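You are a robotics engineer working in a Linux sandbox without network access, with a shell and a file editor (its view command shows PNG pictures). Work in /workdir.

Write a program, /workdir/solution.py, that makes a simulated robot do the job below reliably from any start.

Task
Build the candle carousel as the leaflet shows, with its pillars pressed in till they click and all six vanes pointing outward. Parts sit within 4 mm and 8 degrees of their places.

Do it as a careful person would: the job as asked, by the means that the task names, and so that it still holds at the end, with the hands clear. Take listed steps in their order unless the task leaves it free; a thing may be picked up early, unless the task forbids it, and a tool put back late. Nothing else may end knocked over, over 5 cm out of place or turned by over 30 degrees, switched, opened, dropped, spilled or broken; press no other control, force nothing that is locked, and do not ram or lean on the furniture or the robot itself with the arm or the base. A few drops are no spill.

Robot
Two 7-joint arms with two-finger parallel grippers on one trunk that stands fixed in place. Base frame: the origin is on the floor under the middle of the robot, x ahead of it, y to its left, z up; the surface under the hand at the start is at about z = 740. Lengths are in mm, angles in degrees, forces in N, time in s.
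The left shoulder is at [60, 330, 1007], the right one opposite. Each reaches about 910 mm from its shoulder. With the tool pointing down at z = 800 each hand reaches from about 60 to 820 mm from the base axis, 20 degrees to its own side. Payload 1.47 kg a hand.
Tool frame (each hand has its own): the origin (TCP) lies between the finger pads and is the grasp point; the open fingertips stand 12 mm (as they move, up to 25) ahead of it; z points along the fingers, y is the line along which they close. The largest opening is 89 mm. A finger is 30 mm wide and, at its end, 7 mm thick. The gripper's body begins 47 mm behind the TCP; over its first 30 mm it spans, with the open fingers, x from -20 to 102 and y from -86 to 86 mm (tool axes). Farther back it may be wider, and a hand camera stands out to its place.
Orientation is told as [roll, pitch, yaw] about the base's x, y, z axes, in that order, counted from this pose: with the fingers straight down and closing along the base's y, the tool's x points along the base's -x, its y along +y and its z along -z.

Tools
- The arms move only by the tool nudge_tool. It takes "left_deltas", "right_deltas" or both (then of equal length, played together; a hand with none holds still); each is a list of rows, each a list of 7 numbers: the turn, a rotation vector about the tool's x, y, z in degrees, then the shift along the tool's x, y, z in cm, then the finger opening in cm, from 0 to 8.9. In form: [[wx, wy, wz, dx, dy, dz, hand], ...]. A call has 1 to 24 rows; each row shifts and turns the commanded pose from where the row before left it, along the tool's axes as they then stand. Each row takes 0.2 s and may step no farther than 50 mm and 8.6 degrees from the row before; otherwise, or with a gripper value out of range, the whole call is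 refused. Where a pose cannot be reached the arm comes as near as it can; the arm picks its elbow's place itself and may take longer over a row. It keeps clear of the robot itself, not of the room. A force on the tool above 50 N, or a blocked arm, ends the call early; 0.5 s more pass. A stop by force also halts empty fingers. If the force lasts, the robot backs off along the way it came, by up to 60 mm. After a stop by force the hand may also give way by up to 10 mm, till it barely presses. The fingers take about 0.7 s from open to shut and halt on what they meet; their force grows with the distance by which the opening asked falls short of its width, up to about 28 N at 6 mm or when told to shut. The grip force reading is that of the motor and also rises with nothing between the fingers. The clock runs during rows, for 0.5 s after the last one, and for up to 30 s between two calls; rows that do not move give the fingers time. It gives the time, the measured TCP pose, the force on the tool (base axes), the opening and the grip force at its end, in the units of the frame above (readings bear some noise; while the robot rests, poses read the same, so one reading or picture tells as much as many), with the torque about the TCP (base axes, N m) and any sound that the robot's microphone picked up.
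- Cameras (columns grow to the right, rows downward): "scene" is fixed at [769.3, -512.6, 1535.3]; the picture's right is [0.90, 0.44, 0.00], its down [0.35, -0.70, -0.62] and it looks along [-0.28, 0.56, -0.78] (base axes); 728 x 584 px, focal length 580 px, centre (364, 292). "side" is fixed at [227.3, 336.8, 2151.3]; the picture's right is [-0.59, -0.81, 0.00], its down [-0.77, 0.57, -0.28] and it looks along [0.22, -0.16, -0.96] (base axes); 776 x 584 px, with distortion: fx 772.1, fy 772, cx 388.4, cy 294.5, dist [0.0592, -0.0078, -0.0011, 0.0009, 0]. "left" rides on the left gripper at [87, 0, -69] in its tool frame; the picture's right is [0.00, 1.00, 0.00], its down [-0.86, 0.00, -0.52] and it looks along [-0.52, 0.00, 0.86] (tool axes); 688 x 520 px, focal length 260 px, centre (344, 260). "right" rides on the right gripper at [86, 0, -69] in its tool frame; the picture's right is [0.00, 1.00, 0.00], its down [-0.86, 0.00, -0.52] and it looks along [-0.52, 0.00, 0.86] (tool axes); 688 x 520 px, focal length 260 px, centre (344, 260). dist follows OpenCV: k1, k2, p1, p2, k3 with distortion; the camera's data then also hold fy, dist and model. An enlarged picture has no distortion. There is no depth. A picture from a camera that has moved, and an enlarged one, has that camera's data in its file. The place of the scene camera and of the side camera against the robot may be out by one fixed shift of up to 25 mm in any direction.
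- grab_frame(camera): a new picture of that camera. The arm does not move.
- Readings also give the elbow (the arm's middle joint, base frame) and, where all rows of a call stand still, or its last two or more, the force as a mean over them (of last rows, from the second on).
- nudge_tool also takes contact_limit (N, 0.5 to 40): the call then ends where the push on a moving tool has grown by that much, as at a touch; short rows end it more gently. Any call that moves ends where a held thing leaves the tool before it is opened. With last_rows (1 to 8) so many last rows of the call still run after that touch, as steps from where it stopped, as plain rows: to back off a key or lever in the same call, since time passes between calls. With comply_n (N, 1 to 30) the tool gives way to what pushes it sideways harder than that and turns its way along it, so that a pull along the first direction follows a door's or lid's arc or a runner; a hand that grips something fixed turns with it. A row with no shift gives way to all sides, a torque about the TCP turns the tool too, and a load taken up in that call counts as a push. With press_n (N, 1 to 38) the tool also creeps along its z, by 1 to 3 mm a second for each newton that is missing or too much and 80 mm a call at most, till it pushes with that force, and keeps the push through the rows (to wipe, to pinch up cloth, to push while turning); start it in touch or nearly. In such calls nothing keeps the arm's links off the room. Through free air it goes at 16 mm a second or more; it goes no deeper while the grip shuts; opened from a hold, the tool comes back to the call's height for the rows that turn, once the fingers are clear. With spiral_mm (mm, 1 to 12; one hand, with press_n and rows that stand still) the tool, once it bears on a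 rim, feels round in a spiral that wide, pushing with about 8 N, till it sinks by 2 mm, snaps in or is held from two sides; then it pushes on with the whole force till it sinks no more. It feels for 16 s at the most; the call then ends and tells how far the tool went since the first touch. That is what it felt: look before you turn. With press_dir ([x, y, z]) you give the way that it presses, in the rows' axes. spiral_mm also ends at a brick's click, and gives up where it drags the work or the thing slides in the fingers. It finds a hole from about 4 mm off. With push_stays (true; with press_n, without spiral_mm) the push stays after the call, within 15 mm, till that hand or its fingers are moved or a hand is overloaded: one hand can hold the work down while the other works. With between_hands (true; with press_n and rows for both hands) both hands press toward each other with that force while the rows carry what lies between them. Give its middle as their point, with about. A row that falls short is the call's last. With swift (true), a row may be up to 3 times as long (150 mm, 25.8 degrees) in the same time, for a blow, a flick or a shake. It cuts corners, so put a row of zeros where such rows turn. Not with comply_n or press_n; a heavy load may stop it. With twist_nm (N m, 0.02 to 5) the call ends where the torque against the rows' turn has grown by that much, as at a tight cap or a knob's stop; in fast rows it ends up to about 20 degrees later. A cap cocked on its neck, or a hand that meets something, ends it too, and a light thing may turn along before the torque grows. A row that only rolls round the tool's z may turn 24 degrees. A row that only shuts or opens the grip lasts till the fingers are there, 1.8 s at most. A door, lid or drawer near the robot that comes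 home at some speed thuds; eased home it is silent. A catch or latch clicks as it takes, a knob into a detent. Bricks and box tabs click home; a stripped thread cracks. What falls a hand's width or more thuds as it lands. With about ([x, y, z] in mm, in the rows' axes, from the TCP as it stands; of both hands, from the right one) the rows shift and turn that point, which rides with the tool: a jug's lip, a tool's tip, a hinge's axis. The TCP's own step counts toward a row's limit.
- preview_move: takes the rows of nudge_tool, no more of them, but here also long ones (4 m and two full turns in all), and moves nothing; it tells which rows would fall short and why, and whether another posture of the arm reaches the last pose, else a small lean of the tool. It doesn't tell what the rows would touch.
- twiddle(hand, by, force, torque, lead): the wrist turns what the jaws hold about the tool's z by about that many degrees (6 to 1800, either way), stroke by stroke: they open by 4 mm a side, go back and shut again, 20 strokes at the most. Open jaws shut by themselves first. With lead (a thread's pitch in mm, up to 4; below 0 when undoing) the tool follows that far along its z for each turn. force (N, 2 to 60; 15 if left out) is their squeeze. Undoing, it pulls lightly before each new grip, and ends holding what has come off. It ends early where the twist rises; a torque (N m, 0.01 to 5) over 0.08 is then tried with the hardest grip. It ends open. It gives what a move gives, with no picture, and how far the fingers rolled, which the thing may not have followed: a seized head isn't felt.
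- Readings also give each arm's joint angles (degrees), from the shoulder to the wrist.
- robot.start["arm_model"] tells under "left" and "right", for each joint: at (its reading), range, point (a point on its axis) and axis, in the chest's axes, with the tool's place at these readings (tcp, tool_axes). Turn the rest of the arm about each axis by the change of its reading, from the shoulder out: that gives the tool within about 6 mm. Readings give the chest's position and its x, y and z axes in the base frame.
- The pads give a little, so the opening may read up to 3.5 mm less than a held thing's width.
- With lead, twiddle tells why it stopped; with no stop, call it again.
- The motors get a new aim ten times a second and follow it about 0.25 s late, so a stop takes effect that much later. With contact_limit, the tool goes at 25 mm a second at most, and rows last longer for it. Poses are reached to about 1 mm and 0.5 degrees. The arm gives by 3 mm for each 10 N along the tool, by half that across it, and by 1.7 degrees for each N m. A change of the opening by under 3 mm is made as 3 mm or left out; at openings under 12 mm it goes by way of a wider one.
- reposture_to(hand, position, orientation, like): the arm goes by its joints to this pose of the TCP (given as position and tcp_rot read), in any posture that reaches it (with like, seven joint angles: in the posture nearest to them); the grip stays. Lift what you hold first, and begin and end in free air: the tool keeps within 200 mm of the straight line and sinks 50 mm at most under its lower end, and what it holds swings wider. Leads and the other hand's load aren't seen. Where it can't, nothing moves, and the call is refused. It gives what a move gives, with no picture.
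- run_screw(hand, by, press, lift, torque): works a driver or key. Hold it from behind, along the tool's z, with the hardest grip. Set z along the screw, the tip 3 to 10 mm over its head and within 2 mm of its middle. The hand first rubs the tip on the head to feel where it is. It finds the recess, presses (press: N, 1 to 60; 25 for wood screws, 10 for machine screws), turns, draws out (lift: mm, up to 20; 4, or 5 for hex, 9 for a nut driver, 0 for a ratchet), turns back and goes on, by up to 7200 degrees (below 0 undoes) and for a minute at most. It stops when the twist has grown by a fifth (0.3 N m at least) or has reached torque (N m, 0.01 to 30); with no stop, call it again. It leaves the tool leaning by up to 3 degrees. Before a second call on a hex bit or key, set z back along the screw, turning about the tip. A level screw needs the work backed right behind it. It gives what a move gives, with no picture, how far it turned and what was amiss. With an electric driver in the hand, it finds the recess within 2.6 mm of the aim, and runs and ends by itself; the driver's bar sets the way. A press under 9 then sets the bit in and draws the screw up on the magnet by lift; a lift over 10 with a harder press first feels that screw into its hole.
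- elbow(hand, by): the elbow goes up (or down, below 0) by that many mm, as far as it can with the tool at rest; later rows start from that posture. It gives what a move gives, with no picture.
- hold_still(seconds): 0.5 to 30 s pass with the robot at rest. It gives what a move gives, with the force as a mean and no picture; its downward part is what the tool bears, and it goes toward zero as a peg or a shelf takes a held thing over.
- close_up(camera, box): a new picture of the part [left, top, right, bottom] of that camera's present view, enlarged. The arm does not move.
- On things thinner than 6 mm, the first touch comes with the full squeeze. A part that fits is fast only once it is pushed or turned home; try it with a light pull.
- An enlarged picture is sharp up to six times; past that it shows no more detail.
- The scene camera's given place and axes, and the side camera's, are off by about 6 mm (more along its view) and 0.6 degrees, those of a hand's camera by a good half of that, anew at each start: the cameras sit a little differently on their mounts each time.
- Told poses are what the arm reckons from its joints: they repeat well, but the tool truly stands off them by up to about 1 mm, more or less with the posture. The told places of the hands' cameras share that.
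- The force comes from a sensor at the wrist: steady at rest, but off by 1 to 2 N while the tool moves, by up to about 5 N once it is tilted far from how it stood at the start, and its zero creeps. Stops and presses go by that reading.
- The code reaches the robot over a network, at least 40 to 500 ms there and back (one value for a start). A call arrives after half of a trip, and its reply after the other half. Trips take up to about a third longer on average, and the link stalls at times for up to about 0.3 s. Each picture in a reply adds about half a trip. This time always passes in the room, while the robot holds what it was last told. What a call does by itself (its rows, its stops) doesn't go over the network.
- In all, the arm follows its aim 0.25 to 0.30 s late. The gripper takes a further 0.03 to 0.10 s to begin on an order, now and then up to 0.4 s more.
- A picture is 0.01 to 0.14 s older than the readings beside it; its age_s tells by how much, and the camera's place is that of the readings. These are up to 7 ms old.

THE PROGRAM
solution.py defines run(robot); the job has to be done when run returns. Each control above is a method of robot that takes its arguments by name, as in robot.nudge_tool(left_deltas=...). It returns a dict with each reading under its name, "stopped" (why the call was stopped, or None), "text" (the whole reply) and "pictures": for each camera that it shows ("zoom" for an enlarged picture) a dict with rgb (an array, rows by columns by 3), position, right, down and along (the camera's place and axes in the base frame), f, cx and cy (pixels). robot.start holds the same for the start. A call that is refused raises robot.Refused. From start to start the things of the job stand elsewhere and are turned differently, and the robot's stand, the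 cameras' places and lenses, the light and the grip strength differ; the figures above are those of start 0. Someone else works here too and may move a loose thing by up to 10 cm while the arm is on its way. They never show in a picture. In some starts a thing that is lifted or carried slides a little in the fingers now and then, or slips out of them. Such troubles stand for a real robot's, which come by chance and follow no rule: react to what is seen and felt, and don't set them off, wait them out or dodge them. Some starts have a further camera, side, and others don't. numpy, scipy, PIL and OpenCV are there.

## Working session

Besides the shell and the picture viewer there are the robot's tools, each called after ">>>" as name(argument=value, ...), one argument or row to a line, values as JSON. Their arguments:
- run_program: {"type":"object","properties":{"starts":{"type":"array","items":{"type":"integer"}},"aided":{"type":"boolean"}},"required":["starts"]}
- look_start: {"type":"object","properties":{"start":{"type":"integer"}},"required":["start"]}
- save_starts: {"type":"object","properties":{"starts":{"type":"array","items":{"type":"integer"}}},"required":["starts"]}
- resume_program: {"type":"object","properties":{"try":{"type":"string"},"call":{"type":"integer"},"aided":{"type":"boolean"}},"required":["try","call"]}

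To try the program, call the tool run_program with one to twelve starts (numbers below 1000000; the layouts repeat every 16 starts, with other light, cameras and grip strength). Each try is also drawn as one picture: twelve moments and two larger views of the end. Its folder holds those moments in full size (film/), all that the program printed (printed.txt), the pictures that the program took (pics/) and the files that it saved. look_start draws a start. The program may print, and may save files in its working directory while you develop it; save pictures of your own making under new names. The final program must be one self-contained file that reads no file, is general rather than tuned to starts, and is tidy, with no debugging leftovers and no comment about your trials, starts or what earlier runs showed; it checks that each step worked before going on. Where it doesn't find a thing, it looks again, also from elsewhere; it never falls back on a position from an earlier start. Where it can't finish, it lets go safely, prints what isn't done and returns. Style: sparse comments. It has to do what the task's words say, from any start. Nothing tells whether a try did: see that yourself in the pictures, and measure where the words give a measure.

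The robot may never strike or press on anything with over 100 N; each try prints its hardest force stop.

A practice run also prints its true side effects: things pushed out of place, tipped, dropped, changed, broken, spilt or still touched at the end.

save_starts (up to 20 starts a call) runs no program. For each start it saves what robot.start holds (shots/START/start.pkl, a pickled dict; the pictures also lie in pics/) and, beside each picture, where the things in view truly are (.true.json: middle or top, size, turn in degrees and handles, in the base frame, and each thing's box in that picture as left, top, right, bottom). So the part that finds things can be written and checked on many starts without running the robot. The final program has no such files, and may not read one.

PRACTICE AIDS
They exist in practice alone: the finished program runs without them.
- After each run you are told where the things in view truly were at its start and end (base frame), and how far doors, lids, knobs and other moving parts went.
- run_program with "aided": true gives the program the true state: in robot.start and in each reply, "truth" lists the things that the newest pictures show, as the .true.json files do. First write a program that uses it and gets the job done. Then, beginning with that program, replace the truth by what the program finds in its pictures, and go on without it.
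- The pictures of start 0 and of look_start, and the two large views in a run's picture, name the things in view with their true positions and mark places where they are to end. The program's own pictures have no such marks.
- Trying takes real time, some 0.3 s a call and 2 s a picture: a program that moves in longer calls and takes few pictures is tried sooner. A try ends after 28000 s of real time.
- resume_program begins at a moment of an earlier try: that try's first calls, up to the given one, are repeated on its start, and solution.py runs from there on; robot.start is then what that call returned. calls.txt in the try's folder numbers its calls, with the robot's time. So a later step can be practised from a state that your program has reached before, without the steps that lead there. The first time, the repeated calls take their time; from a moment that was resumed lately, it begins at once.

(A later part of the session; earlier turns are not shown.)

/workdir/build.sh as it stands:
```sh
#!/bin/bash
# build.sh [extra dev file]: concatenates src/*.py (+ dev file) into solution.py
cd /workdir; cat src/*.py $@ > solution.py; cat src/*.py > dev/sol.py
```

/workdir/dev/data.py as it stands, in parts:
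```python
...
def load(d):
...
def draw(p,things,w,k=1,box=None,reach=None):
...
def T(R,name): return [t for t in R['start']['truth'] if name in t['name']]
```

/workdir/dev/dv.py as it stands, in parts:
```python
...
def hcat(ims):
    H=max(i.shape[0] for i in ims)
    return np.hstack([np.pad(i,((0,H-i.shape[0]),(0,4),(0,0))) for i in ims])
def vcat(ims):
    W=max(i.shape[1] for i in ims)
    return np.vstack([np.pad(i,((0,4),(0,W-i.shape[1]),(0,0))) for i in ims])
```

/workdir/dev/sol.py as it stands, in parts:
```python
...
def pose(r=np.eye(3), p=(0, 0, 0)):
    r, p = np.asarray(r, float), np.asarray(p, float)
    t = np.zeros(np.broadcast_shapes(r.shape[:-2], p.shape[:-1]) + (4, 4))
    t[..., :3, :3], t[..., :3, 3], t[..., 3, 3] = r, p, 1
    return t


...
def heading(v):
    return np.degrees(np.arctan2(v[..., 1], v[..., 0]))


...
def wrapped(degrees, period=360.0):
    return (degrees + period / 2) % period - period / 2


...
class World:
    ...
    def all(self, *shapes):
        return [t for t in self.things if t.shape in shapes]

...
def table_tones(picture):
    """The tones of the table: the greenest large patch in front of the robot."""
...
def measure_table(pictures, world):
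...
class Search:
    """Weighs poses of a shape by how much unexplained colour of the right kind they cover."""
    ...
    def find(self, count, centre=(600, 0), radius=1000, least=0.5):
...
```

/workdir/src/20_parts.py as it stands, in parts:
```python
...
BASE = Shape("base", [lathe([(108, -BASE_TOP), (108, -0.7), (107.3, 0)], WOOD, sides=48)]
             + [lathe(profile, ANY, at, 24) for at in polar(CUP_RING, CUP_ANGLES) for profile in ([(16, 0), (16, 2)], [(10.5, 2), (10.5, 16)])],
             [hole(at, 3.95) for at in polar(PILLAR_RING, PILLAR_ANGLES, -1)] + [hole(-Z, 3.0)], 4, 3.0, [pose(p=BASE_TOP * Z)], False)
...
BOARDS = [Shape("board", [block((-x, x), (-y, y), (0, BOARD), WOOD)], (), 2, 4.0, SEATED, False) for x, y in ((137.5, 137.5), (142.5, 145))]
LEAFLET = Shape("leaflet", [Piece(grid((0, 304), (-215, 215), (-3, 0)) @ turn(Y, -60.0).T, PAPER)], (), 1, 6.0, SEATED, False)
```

```bash
cd /workdir && cat src/75_search.py dev/t4.py dev/data.py dev/rec.py dev/e6.py
```

```text
# ---------------------------------------------------------------- searching pictures for things

def measure_table(pictures, world):
    points = grid(np.arange(100, 1400, 4), np.arange(-900, 950, 4), [world.table]).reshape(325, -1, 3)
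    green = np.zeros(points.shape[:2], np.float32)
    for picture in pictures:
        uv = picture.project(points)
        inside = np.all((uv > 0) & (uv < picture.size - 1), 2) & ((points - picture.camera[:3, 3]) @ picture.camera[:3, 2] > 50)
        green += inside * (picture.likeness(TABLE, uv) - 0.25)
    count, _, boxes, _ = cv2.connectedComponentsWithStats(cv2.morphologyEx(np.uint8(green > 0.3), cv2.MORPH_OPEN, np.ones((7, 7))))
    if count < 2:
        raise Setback("the table was not seen")
    j, i, wide, deep, _ = boxes[1 + boxes[1:, 4].argmax()]
    world.low, world.high = points[i, j, :2], points[i + deep - 1, j + wide - 1, :2]


class Search:
    """Weighs poses of a shape by how much unexplained colour of the right kind they cover."""

    def __init__(self, shape, pictures, world):
        self.shape, self.pictures, self.world = shape, pictures, world
        self.relief, self.rng = world.relief(), np.random.default_rng(1)
        self.evidence = [self.weigh(picture) for picture in pictures]
        for thing in world.things:
            if thing.shape not in (BASE, *BOARDS) or shape in (BASE, LEAFLET, *BOARDS):
                self.explain(thing)

    def weigh(self, picture):
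        maps, world = 2 * picture.likeness() - 1, self.world
        maps[WOOD] *= 1 if self.shape.pieces[0].colour == WOOD else 0.3
        if PALE in self.shape.colours:
            light = picture.tones()[..., 2]
            for slab in world.all(BASE, *BOARDS):
                area = cv2.dilate(picture.cover([(slab.pose, slab.shape.pieces[0])]), np.ones((3, 3))) > 0
                plain = area & (maps[WOOD] > 0)
                size = 2 * int(60 * picture.f / norm(slab.middle - picture.camera[:3, 3])) + 1
                for _ in range(2):
                    mean = cv2.blur(light * plain, (size, size)) / (cv2.blur(np.float32(plain), (size, size)) + 1e-6)
                    plain &= light < mean + 0.07
                paler = np.where(light > mean - 0.12, 2 * ramp(light - mean, 0.04, 0.15) - 1, -0.3)
                maps[PALE][area] = np.minimum(maps[PALE], paler)[area]
        if self.shape is LEAFLET:
            maps *= picture.cover([(np.eye(4), block(*np.c_[world.low, world.high], (world.table - 1, world.table)))])
        maps *= 1 - picture.cover([(np.eye(4), piece) for piece in picture.gripper])
        maps[:, [0, -1]] = maps[:, :, [0, -1]] = 0
        return maps

    def explain(self, thing):
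        for picture, maps in zip(self.pictures, self.evidence):
            covered = cv2.dilate(picture.cover([(thing.pose, piece) for piece in thing.shape.pieces]), np.ones((5, 5))) > 0
            maps[:, covered] = -0.15

    def read(self, i, colours, points):
        uv = np.rint(self.pictures[i].project(points)).clip(0, self.pictures[i].size - 1).astype(int)
        return self.evidence[i][colours, uv[..., 1], uv[..., 0]]

    def score(self, poses, count):
        """The area in square mm that speaks for each pose, less what speaks against it."""
        if len(poses) * count > 400000:
            return np.concatenate([self.score(half, count) for half in np.array_split(poses, 2)])
        skin, colours = self.shape.skin[:count], self.shape.colours[:count]
        points, total = apply(poses, skin[:, 0]), 0
        shown = points[..., 2] > self.relief(points) - 1
        for i, picture in enumerate(self.pictures):
            facing = unit(apply(inv(poses), picture.camera[:3, 3]) - self.shape.middle) @ skin[:, 1].T
            total = total + np.sum(np.maximum(facing, 0) * shown * self.read(i, colours, points), 1)
        return total * self.shape.area / len(skin) / len(self.pictures)

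    def guesses(self, centre, radius):
        shape, world, step = self.shape, self.world, max(3.5, self.shape.radius / 12)
        cells = grid(*(np.arange(max(c - radius, a - 10), min(c + radius, b + 10), step) for c, a, b in zip(centre, world.low, world.high)), [0])
        floor, poses = self.relief(cells), [np.zeros((0, 4, 4))]
        for rest in shape.rests:
            keys = cells + np.outer(floor + apply(rest, shape.key)[2], Z)
            votes = sum(self.read(i, shape.pieces[0].colour, keys + np.outer([0, 0.3, -0.3], X + Y)[:, None] * shape.radius * (shape in (PLATE, TURNTABLE))).max(0)
                        for i in range(len(self.pictures))) / len(self.pictures)
            best = np.argsort(-votes)[:min(2500, np.sum(votes > 0.2))]
            period = 360 if abs(rest[2, 2]) < 0.99 or shape.order == 1 else 360 / shape.order if shape in (PLATE, *BOARDS) else 1
            for yaw in np.arange(-period / 2, period / 2, 12.0) if shape is not LEAFLET else np.arange(-45.0, 46, 9):
                r = turn(Z, yaw) @ rest[:3, :3]
                poses.append(pose(r, keys[best] - r @ shape.key))
        poses = np.concatenate(poses)
        for count, keep in ((24, 12000), (100, 2500)):
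            poses = poses[np.argsort(-self.score(poses, count))[:keep]] if len(poses) > keep else poses
        return poses

    def polish(self, at, shift, tilt, rounds=6, frame=np.eye(3)):
        """Climbs to the best pose nearby by random steps along and about the axes of the frame."""
        best = at[None]
        for size in 0.72 ** np.arange(rounds):
            tries = best[self.rng.integers(len(best), size=120)]
            steps = self.rng.normal(size=(2, 120, 3)) * size
            centres = apply(tries, self.shape.middle)
            tries = np.concatenate([best, pose(spin(steps[0] * tilt @ frame.T), centres + steps[1] * shift @ frame.T) @ pose(p=-centres) @ tries])
            best = tries[np.argsort(-self.score(tries, 260))[:5]]
        return best[0]

    def probes(self, poses):
        shape = self.shape
        marks = shape.radius * 0.7 * np.array([Z, -Z, X] if shape.order == 1 else [Z, -Z])
        return apply(poses, shape.middle + marks)

    def refine(self, at):
        shape, thing = self.shape, Thing(self.shape, at)
        free = np.array([1, 1, 1] if shape.lying else [0.01, 0.01, 1])
        step = max(3.0, shape.radius / 15)
        thing.pose = self.polish(at, step * free[::-1].clip(free[2] * (X + Y)), 9 * free * min(1, 50 / shape.radius))
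        turn_to_holes(thing, self.pictures, self.world)
        thing.quality = fit([thing], self.pictures, self.world, step * free[::-1].clip(free[2] * (X + Y)), 7 * free, step)
        return thing

    def find(self, count, centre=(600, 0), radius=1000, least=0.5):
        poses, found, misses = self.guesses(centre, radius), [], 0
        while len(found) < count and len(poses) and misses < 4:
            scores = self.score(poses, 200)
            poses = poses[np.argsort(-scores)]
            if scores.max() < 0.025 * self.shape.area:
                break
            middles, probes = apply(poses, self.shape.middle), self.probes(poses)
            near = norm(middles - middles[0], axis=1) < max(14, 0.45 * self.shape.radius)
            left, tried = near & (np.sort(scores)[::-1] > 0.45 * scores.max()), []
            while left.any() and len(tried) < (7 if self.shape.order == 1 else 4) and not any(t.quality > 0.85 for t in tried):
                tried.append(self.refine(poses[left.argmax()]))
                left &= norm(probes - probes[left.argmax()], axis=2).max(1) > 0.35 * self.shape.radius
            best = max(tried, key=lambda t: t.quality + 0.3 * self.score(t.pose[None], 400)[0] / scores.max())
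            if best.quality > least and self.score(best.pose[None], 400)[0] > 0.5 * scores.max():
                found.append(best)
                self.world.things.append(best)
                self.explain(best)
            else:
                misses += 1
            poses = poses[~near]
        return found


def turn_to_holes(thing, pictures, world):
    """Turns a thing about its own axis till its holes lie on dark spots."""
    holes = thing.shape.holes
    if len(holes) and thing.shape is not PLATE:
        turns = thing.pose @ upright(np.zeros(3), np.arange(-180, 180, 1.5) / thing.shape.order)
        points, dark = apply(turns, holes + Z), 0
        for picture in pictures:
            grey = np.log(sample(picture.blurred(1), picture.project(points)).max(2) + 4)
            seen = picture.sees(points.reshape(-1, 3), [thing] + world.things).reshape(grey.shape)
            dark = dark + np.sum(seen * (np.median(grey) - grey - 0.25).clip(0, 1), 1)
        if np.max(dark) > 0.3:
            thing.pose = turns[np.argmax(dark)]
from data import *
for sh in (TURNTABLE,TOADSTOOL,PILLAR,PLATE,CANDLE,HUB,VANE): print(sh.name,[(round(between(r[:3,2],Z)),round(apply(r,sh.middle)[2])) for r in sh.rests])
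out={};ims=[]
for s in range(16):
    R,w,arms,pics=load(s); b=T(R,'base')[0]; t=time.time()
    wide=[p for p in pics if p.tag=='wide']
    for p in wide: p.arm.tint=table_tones(p)
    measure_table(wide,w); l0=np.r_[w.low,w.high]
    q=[]
    for sh in (BOARDS[1],BOARDS[0],BASE,LEAFLET):
        f=Search(sh,wide,w).find(1,least=0.1); q.append(f[0].quality if f else 0)
    base=w.all(BASE)[0]; e0=base.pose[:2,3]-b['centre'][:2]; t1=time.time()-t
    x,rms=calibrate(base,[p for p in pics if p.tag=='cal'],w)
    measure_table(pics,w)
    print(s,l0,np.r_[w.low,w.high],np.round(q,2),e0.round(),x[:3]-[*b['centre'][:2],760],'%.1f'%wrapped(x[3]-b['yaw'],90),'%.2f %.1fs'%(rms,t1)); out[s]=x
    ims.append(draw(wide[s%2],w.things,w,0.6))
cv2.imwrite('../v/a.png',vcat([hcat(ims[i:i+4]) for i in range(0,16,4)]))
pickle.dump(out,open('cal.pkl','wb'))
import pickle,glob,sys,time
sys.path.insert(0,'/workdir/dev')
from sol import *
import sol
from dv import hcat,vcat
np.set_printoptions(suppress=True,precision=2,linewidth=170)
def rundir(s): return sorted(glob.glob(f'/workdir/runs/009_start{s}')+glob.glob(f'/workdir/runs/01[12]_start{s}'))[-1]
def load(d):
    if isinstance(d,int): d=rundir(d)
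    R=pickle.load(open(d+'/rec.pkl','rb'))
    class Rb: start=R['start']
    w=World(); arms={s:Arm(Rb,s,w) for s in('left','right')}
    arms['left'].other,arms['right'].other=arms['right'],arms['left']
    files=sorted((f for f in glob.glob(d+'/pics/*.png') if not f.split('/')[-1].startswith('000')),key=lambda f:int(f.split('/')[-1].split('_')[0]))
    pics=[]
    for e,f in zip(R['shots'],files):
        a=arms[e['side']]; a.tool,a.width=e['tool'],e['width']
        p=Picture(dict(e['shot'],rgb=cv2.imread(f)[...,::-1].copy()),a); p.tag=e['tag']; p.file=f; p.entry=e; pics.append(p)
    return R,w,arms,pics
def draw(p,things,w,k=1,box=None,reach=None):
    im=p.rgb[...,::-1].copy(); o=np.zeros(2)
    if box is not None:
        uv=p.project(box); lo=np.maximum(uv.min(0)-12,0).astype(int); hi=(uv.max(0)+12).astype(int); im=im[lo[1]:max(hi[1],lo[1]+2),lo[0]:max(hi[0],lo[0]+2)]; o=lo
        if im.size==0: return np.zeros((5,5,3),'u1')
        if k>20: k=k/max(im.shape[:2])
    im=cv2.resize(im,None,fx=k,fy=k,interpolation=cv2.INTER_CUBIC)
    for t in things:
        rows,rim=outline(t,p,[x for x in w.things if x is not t],400)
        for uv,r in zip((p.project(apply(t.pose,t.shape.edges[rows,0]))-o+.5)*k-.5,rim):
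            cv2.circle(im,tuple((uv*16).astype(int).tolist()),10,(255,255,0) if r else (255,0,255),-1,cv2.LINE_AA,4)
    return im
def T(R,name): return [t for t in R['start']['truth'] if name in t['name']]

import pickle, time
SHOTS = []
_init = Picture.__init__
def _rec(self, shot, arm):
    _init(self, shot, arm)
    self.n = len(SHOTS)
    SHOTS.append(dict(shot={k: v for k, v in shot.items() if k != "rgb"}, side=arm.side, tool=arm.tool, width=arm.width, tag=TAG[0]))
Picture.__init__ = _rec
TAG = [""]

class Log:
    def __init__(s, robot):
        s.r, s.start, s.Refused, s.log = robot, robot.start, robot.Refused, []
    def __getattr__(s, n):
        f = getattr(s.r, n)
        def g(**kw):
            r = f(**kw)
            s.log.append((n, kw, {k: v for k, v in r.items() if k not in ("pictures", "truth") and (k != "text" or n == "preview_move")}, TAG[0]))
            if "truth" in r and r.get("pictures"): TRUTH.append(r["truth"])
            return r
        return g
TRUTH = []
EXTRA = {}
def recorded(main, robot):
    log = Log(robot)
    try: main(log)
    finally: pickle.dump(dict(shots=SHOTS, truth=TRUTH, log=log.log, extra=EXTRA, start={k: v for k, v in robot.start.items() if k != "pictures"}), open("rec.pkl", "wb"))

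def run(robot): recorded(main,robot)
def main(robot):
    T=robot.start['truth']
    w=World()
    b=[t for t in T if 'base' in t['name']][0]; B=np.r_[b['centre'][:2],760.]
    w.high[1]=B[1]+560; w.low[0]=B[0]-200
    w.things.append(Thing(BASE,upright(B,b['yaw'])))
    vs=np.array([t['centre'] for t in T if 'vane' in t['name'] and t['tilt']==3])
    cs=np.array([t['centre'] for t in T if 'candle' in t['name']]); pl=np.array([t['centre'] for t in T if 'plate' in t['name']][0])
    RC=np.r_[vs.mean(0)[0]+25,vs.mean(0)[1]+10,760]; LC=np.r_[pl[0]-85,pl[1]-55,760]
    tall=Shape('t',[block((-150,150),(-150,150),(-20,140))],spacing=10)
    w.things+=[Thing(tall,upright(RC)),Thing(tall,upright(LC)),Thing(LEAFLET,upright([LC[0]+190,LC[1]-100,740]))]
    arms=[Arm(robot,s,w) for s in('left','right')]; cams=[Camera(a) for a in arms]; arms[0].other,arms[1].other=arms[::-1]
    for a,c,s in zip(arms,cams,(1,-1)):
        a.opening=88
        a.travel(tool_pose([400,200*s,1080,0,-10,10*s])); TAG[0]='wide'; c.whole()
    arms[1].travel(arms[1].home)
    for a,c,C in zip(arms,cams,(LC,RC)):
        t=time.time();seen=[]
        for d in (230,320,230,320,230):
            try: c.go_to_view(B,d,seen,True)
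            except Setback as e: print(a.side,e); continue
            TAG[0]='cal'; seen.append(c.snap(apply(w.things[0].pose,BASE.sparse),15))
        if 0: print(a.side,[coordinates(p.tool)[3:].round().astype(int).tolist() for p in seen])
        seen=[]
        for k in range(3):
            try: c.go_to_view(C,430,seen)
            except Setback as e: print(a.side,e); continue
            TAG[0]='survey'; seen.append(c.snap(C+polar(235,np.arange(0,360,30.)),10))
        if 0: print([coordinates(p.tool)[3:].round().astype(int).tolist() for p in seen],'cpu %.0f'%time.process_time())
        a.travel(a.home)
    print('cpu %.0f'%time.process_time())
    if 0: print('clock',robot.hold_still(seconds=0.5)['clock'])
```

```bash
cd /workdir && cat src/30_kin.py src/50_arm.py
```

```text
# ---------------------------------------------------------------- the gripper and the arm's kinematics

def tip(opening):
    """How far the fingertips stand ahead of the TCP."""
    return np.sqrt(55 ** 2 - ((opening - 18) / 2) ** 2) - 30


def gripper_boxes(opening):
    """Boxes (x, y and z ranges) that cover the half of the gripper with y > 0; the first is the finger's pad."""
    h, t = opening / 2, tip(opening)
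    return np.array([
        [-15.7, 15.7, h, h + 7.2, t - 40, t], [-13, 13, h + 1, h + 10.5, t - 40, t - 2.5],
        [-10, 10, h + 1, h + 14, t - 40, t - 6], [-14, 14, min(h + 2, 30), h + 19, -50, t - 36],
        [-7.5, 7.5, h + 10, h + 33, -50, t - 45], [-7.5, 7.5, h + 10, 55 + 0.75 * h, -70 - 0.4 * h, t - 54],
        [-25, 25, 0, 52, -62, -47], [-30, 30, 0, 52, -95, -62], [-38, 38, 0, 52, -190, -95],
        [-60, -30, 0, 20, -122, -79], [73, 111, 0, 15, -100, -62], [35, 85, 0, 6, -126, -85],
    ]).reshape(-1, 3, 2)


def box_distance(boxes, points):
    """From points in the tool's frame to the nearest of the mirrored boxes; below 0 inside."""
    x, y, z = (np.float32(c) for c in (points[..., 0], np.abs(points[..., 1]), points[..., 2]))
    best = np.full(x.shape, 1e4, np.float32)
    for (x0, x1), (y0, y1), (z0, z1) in np.float32(boxes):
        dx, dz = np.maximum(x0 - x, x - x1), np.maximum(z0 - z, z - z1)
        dy = np.maximum(y0 - y, y - y1) if y0 else y - y1
        deep = np.maximum(np.maximum(dx, dy), dz)
        away = np.sqrt(np.maximum(dx, 0) ** 2 + np.maximum(dy, 0) ** 2 + np.maximum(dz, 0) ** 2)
        best = np.minimum(best, np.where(deep < 0, deep, away))
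    return best


def gripper_points(opening, dense=False):
    """The corners of the boxes, or points all over them."""
    counts = [(9, 3, 11)] + [(5, 3, 9)] * 2 + [(4, 4, 4)] * 9 if dense else [(2, 2, 2)] * 12
    points = np.concatenate([grid(*(np.linspace(*span, k) for span, k in zip(box, n))) for box, n in zip(gripper_boxes(opening), counts)])
    return np.concatenate([points, points * (1, -1, 1)])


def two_turns(w1, w2, a, b, branch):
    """Angles such that turn(w1) @ turn(w2) @ a = b."""
    c, n = w1 @ w2, np.cross(w1, w2)
    p, q = (c * (a @ w2) - b @ w1) / (c * c - 1), (c * (b @ w1) - a @ w2) / (c * c - 1)
    rest = (np.sum(a * a, -1) - p ** 2 - q ** 2 - 2 * p * q * c) / (n @ n)
    middle = p[..., None] * w1 + q[..., None] * w2 + branch * np.sqrt(np.maximum(rest, 0))[..., None] * n
    return angle_about(w1, middle, b), angle_about(w2, a, middle), rest >= 0


class Kinematics:
    """Closed-form postures of one arm, one for each angle of its last joint."""
    LAST = np.arange(-168.0, 169.0, 8.0)

    def __init__(self, model, chest, chest_axes):
        axes = np.array(chest_axes, float).T
        self.at = np.array(model["at"], float)
        self.low, self.high = np.array(model["range"], float).T
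        self.points, self.axes = np.array(model["point"]) @ axes.T + chest, unit(np.array(model["axis"]) @ axes.T)
        self.tool = pose(spin(rotvec(axes @ np.array(model["tool_axes"]).T)), axes @ model["tcp"] + chest)
        self.shoulder = self.points[0]
        self.branch = min((1, -1), key=lambda b: norm(self.solve(self.tool, self.at[6], b)[0] - self.at[3:]))

    def solve(self, tool, last, branch):
        """Joints 4 to 7, the elbow, the wrist and the reach to spare."""
        s, e, w = self.points[[0, 3, 5]]
        moved = tool @ inv(self.tool)
        hand = moved[..., :3, :3] @ turn(self.axes[6], self.at[6] - last)
        wrist = apply(moved, self.points[6]) + hand @ (w - self.points[6])
        upper, fore, span = norm(s - e), norm(w - e), norm(wrist - s, axis=-1)
        now = angle_about(self.axes[3], s - e, w - e)
        t4 = np.sign(now) * np.degrees(np.arccos(((upper ** 2 + fore ** 2 - span ** 2) / (2 * upper * fore)).clip(-1, 1))) - now
        r4 = turn(self.axes[3], t4)
        t5, t6, found = two_turns(self.axes[4], self.axes[5], ((s - wrist)[..., None, :] @ hand)[..., 0, :], (s - e) @ r4 + e - w, branch)
        r3 = hand @ np.swapaxes(r4 @ turn(self.axes[4], t5) @ turn(self.axes[5], t6), -1, -2)
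        middle = (self.low + self.high)[3:] / 2
        q = wrapped(np.stack([t4, t5, t6, last - self.at[6] + 0 * t4], -1) + self.at[3:] - middle) + middle
        return q, r3 @ (e - s) + s, wrist, np.where(found, upper + fore - span, -100)

    def swivel(self, elbow, wrist):
        return np.abs(angle_about(unit(wrist - self.shoulder), Z, elbow - self.shoulder))

    def best(self, tools):
        """The easiest posture for each pose: its strain (inf if there is none), joints 4 to 7, elbow and wrist."""
        q, elbow, wrist, spare = self.solve(tools[:, None], self.LAST, self.branch)
        swivel, room = self.swivel(elbow, wrist), np.minimum(q - self.low[3:], self.high[3:] - q).min(-1)
        strain = (swivel / 20) ** 2 + (np.maximum(0, 50 - spare) / 22) ** 2 + (np.maximum(0, 35 - room) / 15) ** 2
        strain = np.where((spare > 12) & (room > 10) & (swivel < 35), strain + np.clip((30 - q[..., 2]) / 25, 0, 2), np.inf)
        return [a[np.arange(len(tools)), strain.argmin(-1)] for a in (strain, q, elbow, wrist)]

    def natural(self, tool):
        _, q, _, wrist = self.best(tool[None])
        return np.r_[-heading(wrist[0] - self.shoulder), 0, 0, q[0]]

    def forward(self, q):
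        """The tool's pose, and a point and the direction of each joint's axis."""
        t, points, axes = np.eye(4) + np.zeros(q.shape[:-1] + (1, 1)), [], []
        for i, (point, axis) in enumerate(zip(self.points, self.axes)):
            points.append(apply(t, point))
            axes.append(t[..., :3, :3] @ axis)
            r = turn(axis, q[..., i] - self.at[i])
            t = t @ pose(r, point - r @ point)
        return t @ self.tool, np.stack(points, -2), np.stack(axes, -2)

    def track(self, ways, joints):
        """The joints along ways of equal length, moved as little as can be, and how far the tool strays."""
        q, passed, stray = np.tile(joints, (len(ways), 1)), [], np.zeros(len(ways))
        for goal in np.swapaxes(ways, 0, 1):
            for _ in range(2):
                tool, points, axes = self.forward(q)
                rates = np.concatenate([np.cross(axes, tool[:, None, :3, 3] - points) / 300, axes], -1)
                error = np.c_[(goal - tool)[:, :3, 3] / 300, np.cross(tool[:, :3, :3], goal[:, :3, :3], axis=1).sum(-1) / 2]
                ease = np.radians(0.25 * (np.maximum(0, 30 - q + self.low) - np.maximum(0, 30 + q - self.high)))
                wanted = error - np.einsum("njk,nj->nk", rates, ease)
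                step = rates @ np.linalg.solve(np.swapaxes(rates, 1, 2) @ rates + 1e-4 * np.eye(6), wanted[..., None])
                q = np.clip(q + np.degrees(step[..., 0] + ease).clip(-40, 40), self.low, self.high)
            passed.append(q)
            stray = np.maximum(stray, 300 * norm(error, axis=1))
        return np.stack(passed, 1), stray


# ---------------------------------------------------------------- moving an arm

class Arm:
    def __init__(self, robot, side, world):
        self.robot, self.side, self.world = robot, side, world
        self.kin = Kinematics(robot.start["arm_model"][side], robot.start["chest position"], robot.start["chest axes"])
        self.lens, self.tint = np.eye(4), None
        self.other, self.held, self.grasp, self.hold = None, None, None, None
        self.read(robot.start)
        self.opening = min(self.width, 88.0)
        self.home = tool_pose([400, 350, 1110, 0, -8, 60] if side == "left" else [400, -400, 1110, 0, -8, -60])

    def read(self, reply):
        self.tool = pose(Rotation.from_euler("xyz", reply[self.side + "_tcp_rot"], degrees=True).as_matrix() @ DOWN,
                         reply[self.side + "_position"])
        self.width, self.joints = reply[self.side + "_grip_width"], np.array(reply[self.side + "_joint angles"])
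        self.force = np.array(reply[self.side + "_force"])
        if self.held:
            self.held.pose = self.tool @ self.hold
        return reply

    def rows(self, way):
        steps = inv(way[:-1]) @ way[1:]
        return np.c_[rotvec(steps[:, :3, :3]), steps[:, :3, 3] / 10, np.full(len(steps), self.opening / 10)].tolist()

    def nudge(self, rows, **options):
        for i in range(0, len(rows), 24):
            reply = self.read(self.robot.nudge_tool(**{self.side + "_deltas": rows[i:i + 24]}, **options))
            self.check_grip(reply)
            if reply["stopped"]:
                break
        return reply

    def check_grip(self, reply):
        if self.held and self.opening == 0 and ("left the tool" in (reply["stopped"] or "") or self.width < 0.4 * self.grasp.width):
            lost, self.held.hand, self.held = self.held, None, None
            raise Dropped(lost)

    def fingers(self, opening):
        self.opening = float(np.clip(opening, 0, 88))
        return self.nudge(self.rows(np.array([self.tool] * 2)))

    def glide(self, *goals, step=30.0, **options):
        """Straight lines from where the tool is; the reply says whether a touch ended them."""
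        points = [coordinates(self.tool)]
        for goal in goals:
            points.append(coordinates(goal))
            points[-1][5] = points[-2][5] + wrapped(points[-1][5] - points[-2][5])
        return self.nudge(self.rows(through(points, step, min(8.0, 2 * step))), **options)

    def balls(self, tools):
        """The centres of a row of balls from the hand to the elbow."""
        _, _, elbow, wrist = self.kin.best(tools)
        return np.stack([backed(tools, d)[:, :3, 3] for d in (110, 215, 275)] + [wrist + (elbow - wrist) * s for s in (0, 0.3, 0.6, 1)], 1)

    def link_gaps(self, tools, things, other):
        """The least gap of wrist and forearm from the things and from the other arm, whose tool is at `other`."""
        mine, theirs = self.balls(tools), self.other.balls(other[None])[0]
        gap = (self.world.distance(mine[:, 1:-1], things, 100) - (48, 52, 65, 65, 65)).min(1)
        return np.minimum(gap, norm(mine[:, :, None] - theirs, axis=-1).min((1, 2)) - 150)

    def margins(self, way):
        world, things = self.world, self.world.standing()
        gap = np.minimum(world.gaps(way, self.opening or self.width, things), self.link_gaps(way, things, self.other.tool))
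        if self.held:
            gap = np.minimum(gap, world.distance(apply(way @ self.hold, self.held.shape.sparse), things).min(1))
        return gap

    def ways(self, start, goal, joints):
        """The ways that the arm can follow, as lists of coordinates, the short, low and easy ones first."""
        a, options, costs = coordinates(start), [], []
        for extra in (0, 360, -360):
            b = coordinates(goal)
            b[5] = a[5] + wrapped(b[5] - a[5]) + extra
            for lift, s, upright_turn in grid((-1, 0, 30, 65, 105, 150, 200), (0, 0.3), (0, 1)) if abs(b[5] - a[5]) < 380 else ():
                via = np.array([a + (b - a) * s, b + (a - b) * s])
                if lift >= 0:
                    via[:, 2] = max(a[2], b[2]) + lift
                if upright_turn:
                    via[:, 3:] = (*a[3:5] * 0.3, a[5]), (*b[3:5] * 0.3, b[5])
                if lift >= 0 or s == 0:
                    options.append([a, *via, b])
                    costs.append(abs(b[5] - a[5]) + 0.5 * lift - s + upright_turn * (2 + norm(a[3:5]) + norm(b[3:5])))
        n = 12 + int(apart(start, goal)[0] / 25)
        even = [thinned(np.repeat(through(points, 20, 4), 8, axis=0), n + 16) for points in options]
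        q, stray = self.kin.track(np.array(even), joints)
        points = self.kin.forward(q[:, -1])[1]
        room = np.minimum(q - self.kin.low, self.kin.high - q).min(-1)
        costs += 4 * np.maximum(0, self.kin.swivel(points[:, 3], points[:, 5]) - 25) + 6 * np.maximum(0, 20 - room[:, -1])
        costs += 3 * np.maximum(0, np.abs(q[:, -1, 4]) - 80)
        return [options[i] for i in np.argsort(costs) if stray[i] < 25 and room[i].min() > min(3, room[i, 0] - 1)]

    def free(self, points, margin):
        """Whether the way keeps the margin, which it may give up near its two ends."""
        way = through(points, 14.0, 5.0)
        gap = self.margins(way)
        gone = np.r_[0, np.cumsum(np.add(*apart(way[:-1], way[1:])))]
        return np.all(gap >= np.minimum(margin, np.minimum(gap[0] + 0.1 * gone, gap[-1] + 0.1 * (gone[-1] - gone)) - 1.5))

    def route(self, goal):
        options, refused = self.ways(self.tool, goal, self.joints), []
        for margin in (20, 10):
            for i, points in enumerate(options):
                if len(refused) < 6 and i not in refused and self.free(points, margin):
                    way = through(points, 36.0 if self.held else 46.0)
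                    if not any("fall short" in key for key in self.robot.preview_move(**{self.side + "_deltas": self.rows(thinned(way, 25))})):
                        return way
                    refused.append(i)
        return None

    def raise_elbow(self):
        points = self.kin.forward(self.joints)[1]
        strain, _, elbow, _ = self.kin.best(self.tool[None])
        if np.isfinite(strain[0]) and self.kin.swivel(points[3], points[5]) > 14 and elbow[0, 2] > points[3, 2] + 3:
            self.check_grip(self.read(self.robot.elbow(hand=self.side, by=float(elbow[0, 2] - points[3, 2] + 3))))

    def follow(self, way):
        """Plays the way, with a pause to raise the elbow wherever it would swing out to the wall."""
        rows = self.rows(way)
        while rows:
            elbows = self.kin.forward(self.kin.track(way[None, -len(rows):], self.joints)[0][0])[1][:, 3]
            close = self.world.from_wall(elbows) < 140
            n = max(2, close.argmax()) if close.any() else 24
            stopped, rows = self.nudge(rows[:n])["stopped"], rows[n:]
            if stopped:
                raise Setback("the %s hand was stopped: %s" % (self.side, stopped))
            if close.any():
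                self.raise_elbow()

    def unwind(self, yaw):
        """Goes by the joints to the natural posture, high over this hand's side of the table."""
        place, here = np.array([max(self.world.low[0] + 70, 430), 170 * np.sign(self.home[1, 3]), 1060]), coordinates(self.tool)
        for lean, extra in grid((0, 1), (0, 60, -60)):
            way = self.route(tool_pose(np.r_[place, here[3:5] * lean, here[5] + extra]))
            if way is not None:
                self.follow(way)
                break
        for extra in (0, 45, -45, 90, -90, 180) if self.tool[2, 3] > 1000 else ():
            goal = tool_pose(np.r_[place, 0, 0, yaw + extra])
            if self.kin.best(goal[None])[0][0] < 1.5:
                try:
                    return self.check_grip(self.read(self.robot.reposture_to(
                        hand=self.side, position=place.tolist(), like=self.kin.natural(goal).tolist(),
                        orientation=Rotation.from_matrix(goal[:3, :3] @ DOWN).as_euler("xyz", degrees=True).tolist())))
                except self.robot.Refused:
                    continue

    def travel(self, goal):
        self.raise_elbow()
        twisted = abs(self.joints[4]) > 110 and self.joints[5] < 0 and not self.held
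        way = None if twisted else self.route(goal)
        if way is None:
            print("unwind", self.side, self.joints.round(), coordinates(self.tool).round(), coordinates(goal).round())
            self.unwind(coordinates(goal)[5])
            way = self.route(goal)
        if way is None:
            raise Setback("no free way for the %s hand" % self.side)
        self.follow(way)
        if max(apart(self.tool, goal)) > 4:
            raise Setback("the %s hand fell short" % self.side)
```

View /workdir/start0/pics/000_scene.png

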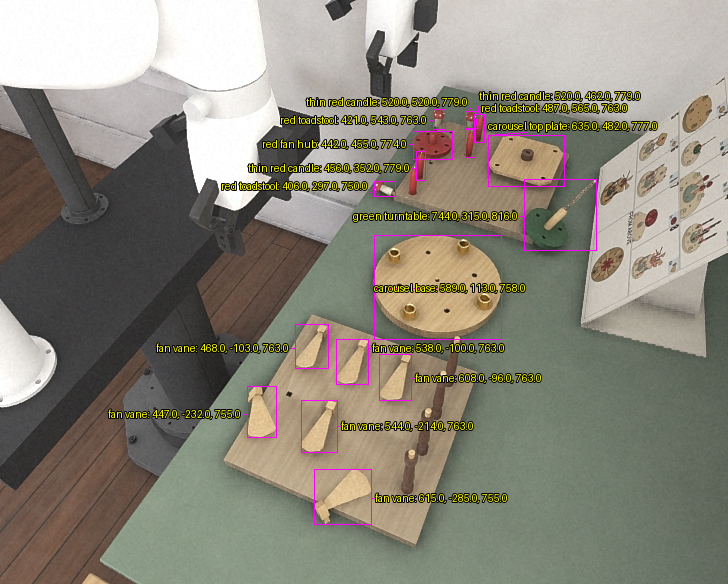

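```bash
cd /workdir && ./build.sh && cd dev && cat > t5.py <<'EOF'
from data import *
ims=[]
for s in range(16):
    R,w,arms,pics=load(s); b=T(R,'base')[0]; t=time.time()
    wide=[p for p in pics if p.tag=='wide']
    for p in wide: p.arm.tint=table_tones(p)
    measure_table(wide,w); l0=np.r_[w.low,w.high]
    q=[]
    for sh in (BOARDS[1],BOARDS[0],BASE,LEAFLET):
        f=Search(sh,wide,w).find(1,least=0.0); q.append(f[0].quality if f else 0)
    bs=w.all(BASE)
    print(s,l0,np.round(q,2),(bs[0].pose[:2,3]-b['centre'][:2]).round() if bs else None,'%.1f'%wrapped(heading(bs[0].pose[:3,0])-b['yaw'],90) if bs else '','%.1fs'%(time.time()-t))
    ims.append(draw(wide[s%2],w.things,w,0.7))
cv2.imwrite('../v/a.png',vcat([hcat(ims[i:i+4]) for i in range(0,16,4)]))
EOF
python t5.py
```

```text
0 [ 364. -488. 1160.  316.] [0.17 0.23 0.29 0.  ] [  19. -290.] -37.5 1.3s
1 [ 268. -480. 1060.  712.] [0.29 0.16 0.27 0.76] [  7. 343.] -32.5 1.6s
2 [ 228. -536. 1016.  664.] [0.2  0.26 0.22 0.2 ] [-64. 339.] 20.2 1.5s
3 [ 408. -536. 1216.  660.] [0.2  0.64 0.5  0.38] [ 1. -4.] 0.4 1.5s
4 [ 412. -640. 1224.  572.] [0.16 0.53 0.2  0.  ] [  31. -283.] 27.2 1.4s
5 [ 364. -580. 1160.  616.] [0.43 0.26 0.71 0.31] [-2.  2.] -0.3 1.7s
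6 [ 268. -636. 1064.  168.] [0.16 0.16 0.2  0.2 ] [ 290. -668.] -39.8 1.2s
7 [ 272. -484. 1064.  608.] [0.47 0.73 0.73 0.5 ] [-2.  2.] -0.1 1.8s
8 [ 224. -588. 1016.  612.] [0.38 0.21 0.19 0.78] [ 29. 391.] -1.8 1.5s
9 [ 264. -484. 1060.  712.] [0.25 0.2  0.64 0.66] [-3. -0.] -0.2 1.7s
10 [ 268. -588. 1064.  612.] [0.17 0.31 0.48 0.35] [-0. -3.] 0.6 1.9s
11 [ 316. -492. 1124.  708.] [0.19 0.53 0.52 0.43] [-5. -0.] -0.9 1.5s
12 [ 324. -488. 1132.  728.] [0.16 0.32 0.28 0.56] [ 4. -2.] 18.5 1.5s
13 [ 412. -484. 1216.  712.] [0.47 0.67 0.8  0.  ] [-2.  1.] 0.1 1.5s
14 [ 316. -452. 1132.  756.] [0.22 0.17 0.2  0.43] [ 24. 365.] -27.9 1.5s
15 [ 412. -436. 1224.  756.] [0.43 0.21 0.29 0.  ] [ 16. 345.] -35.6 1.4s
```

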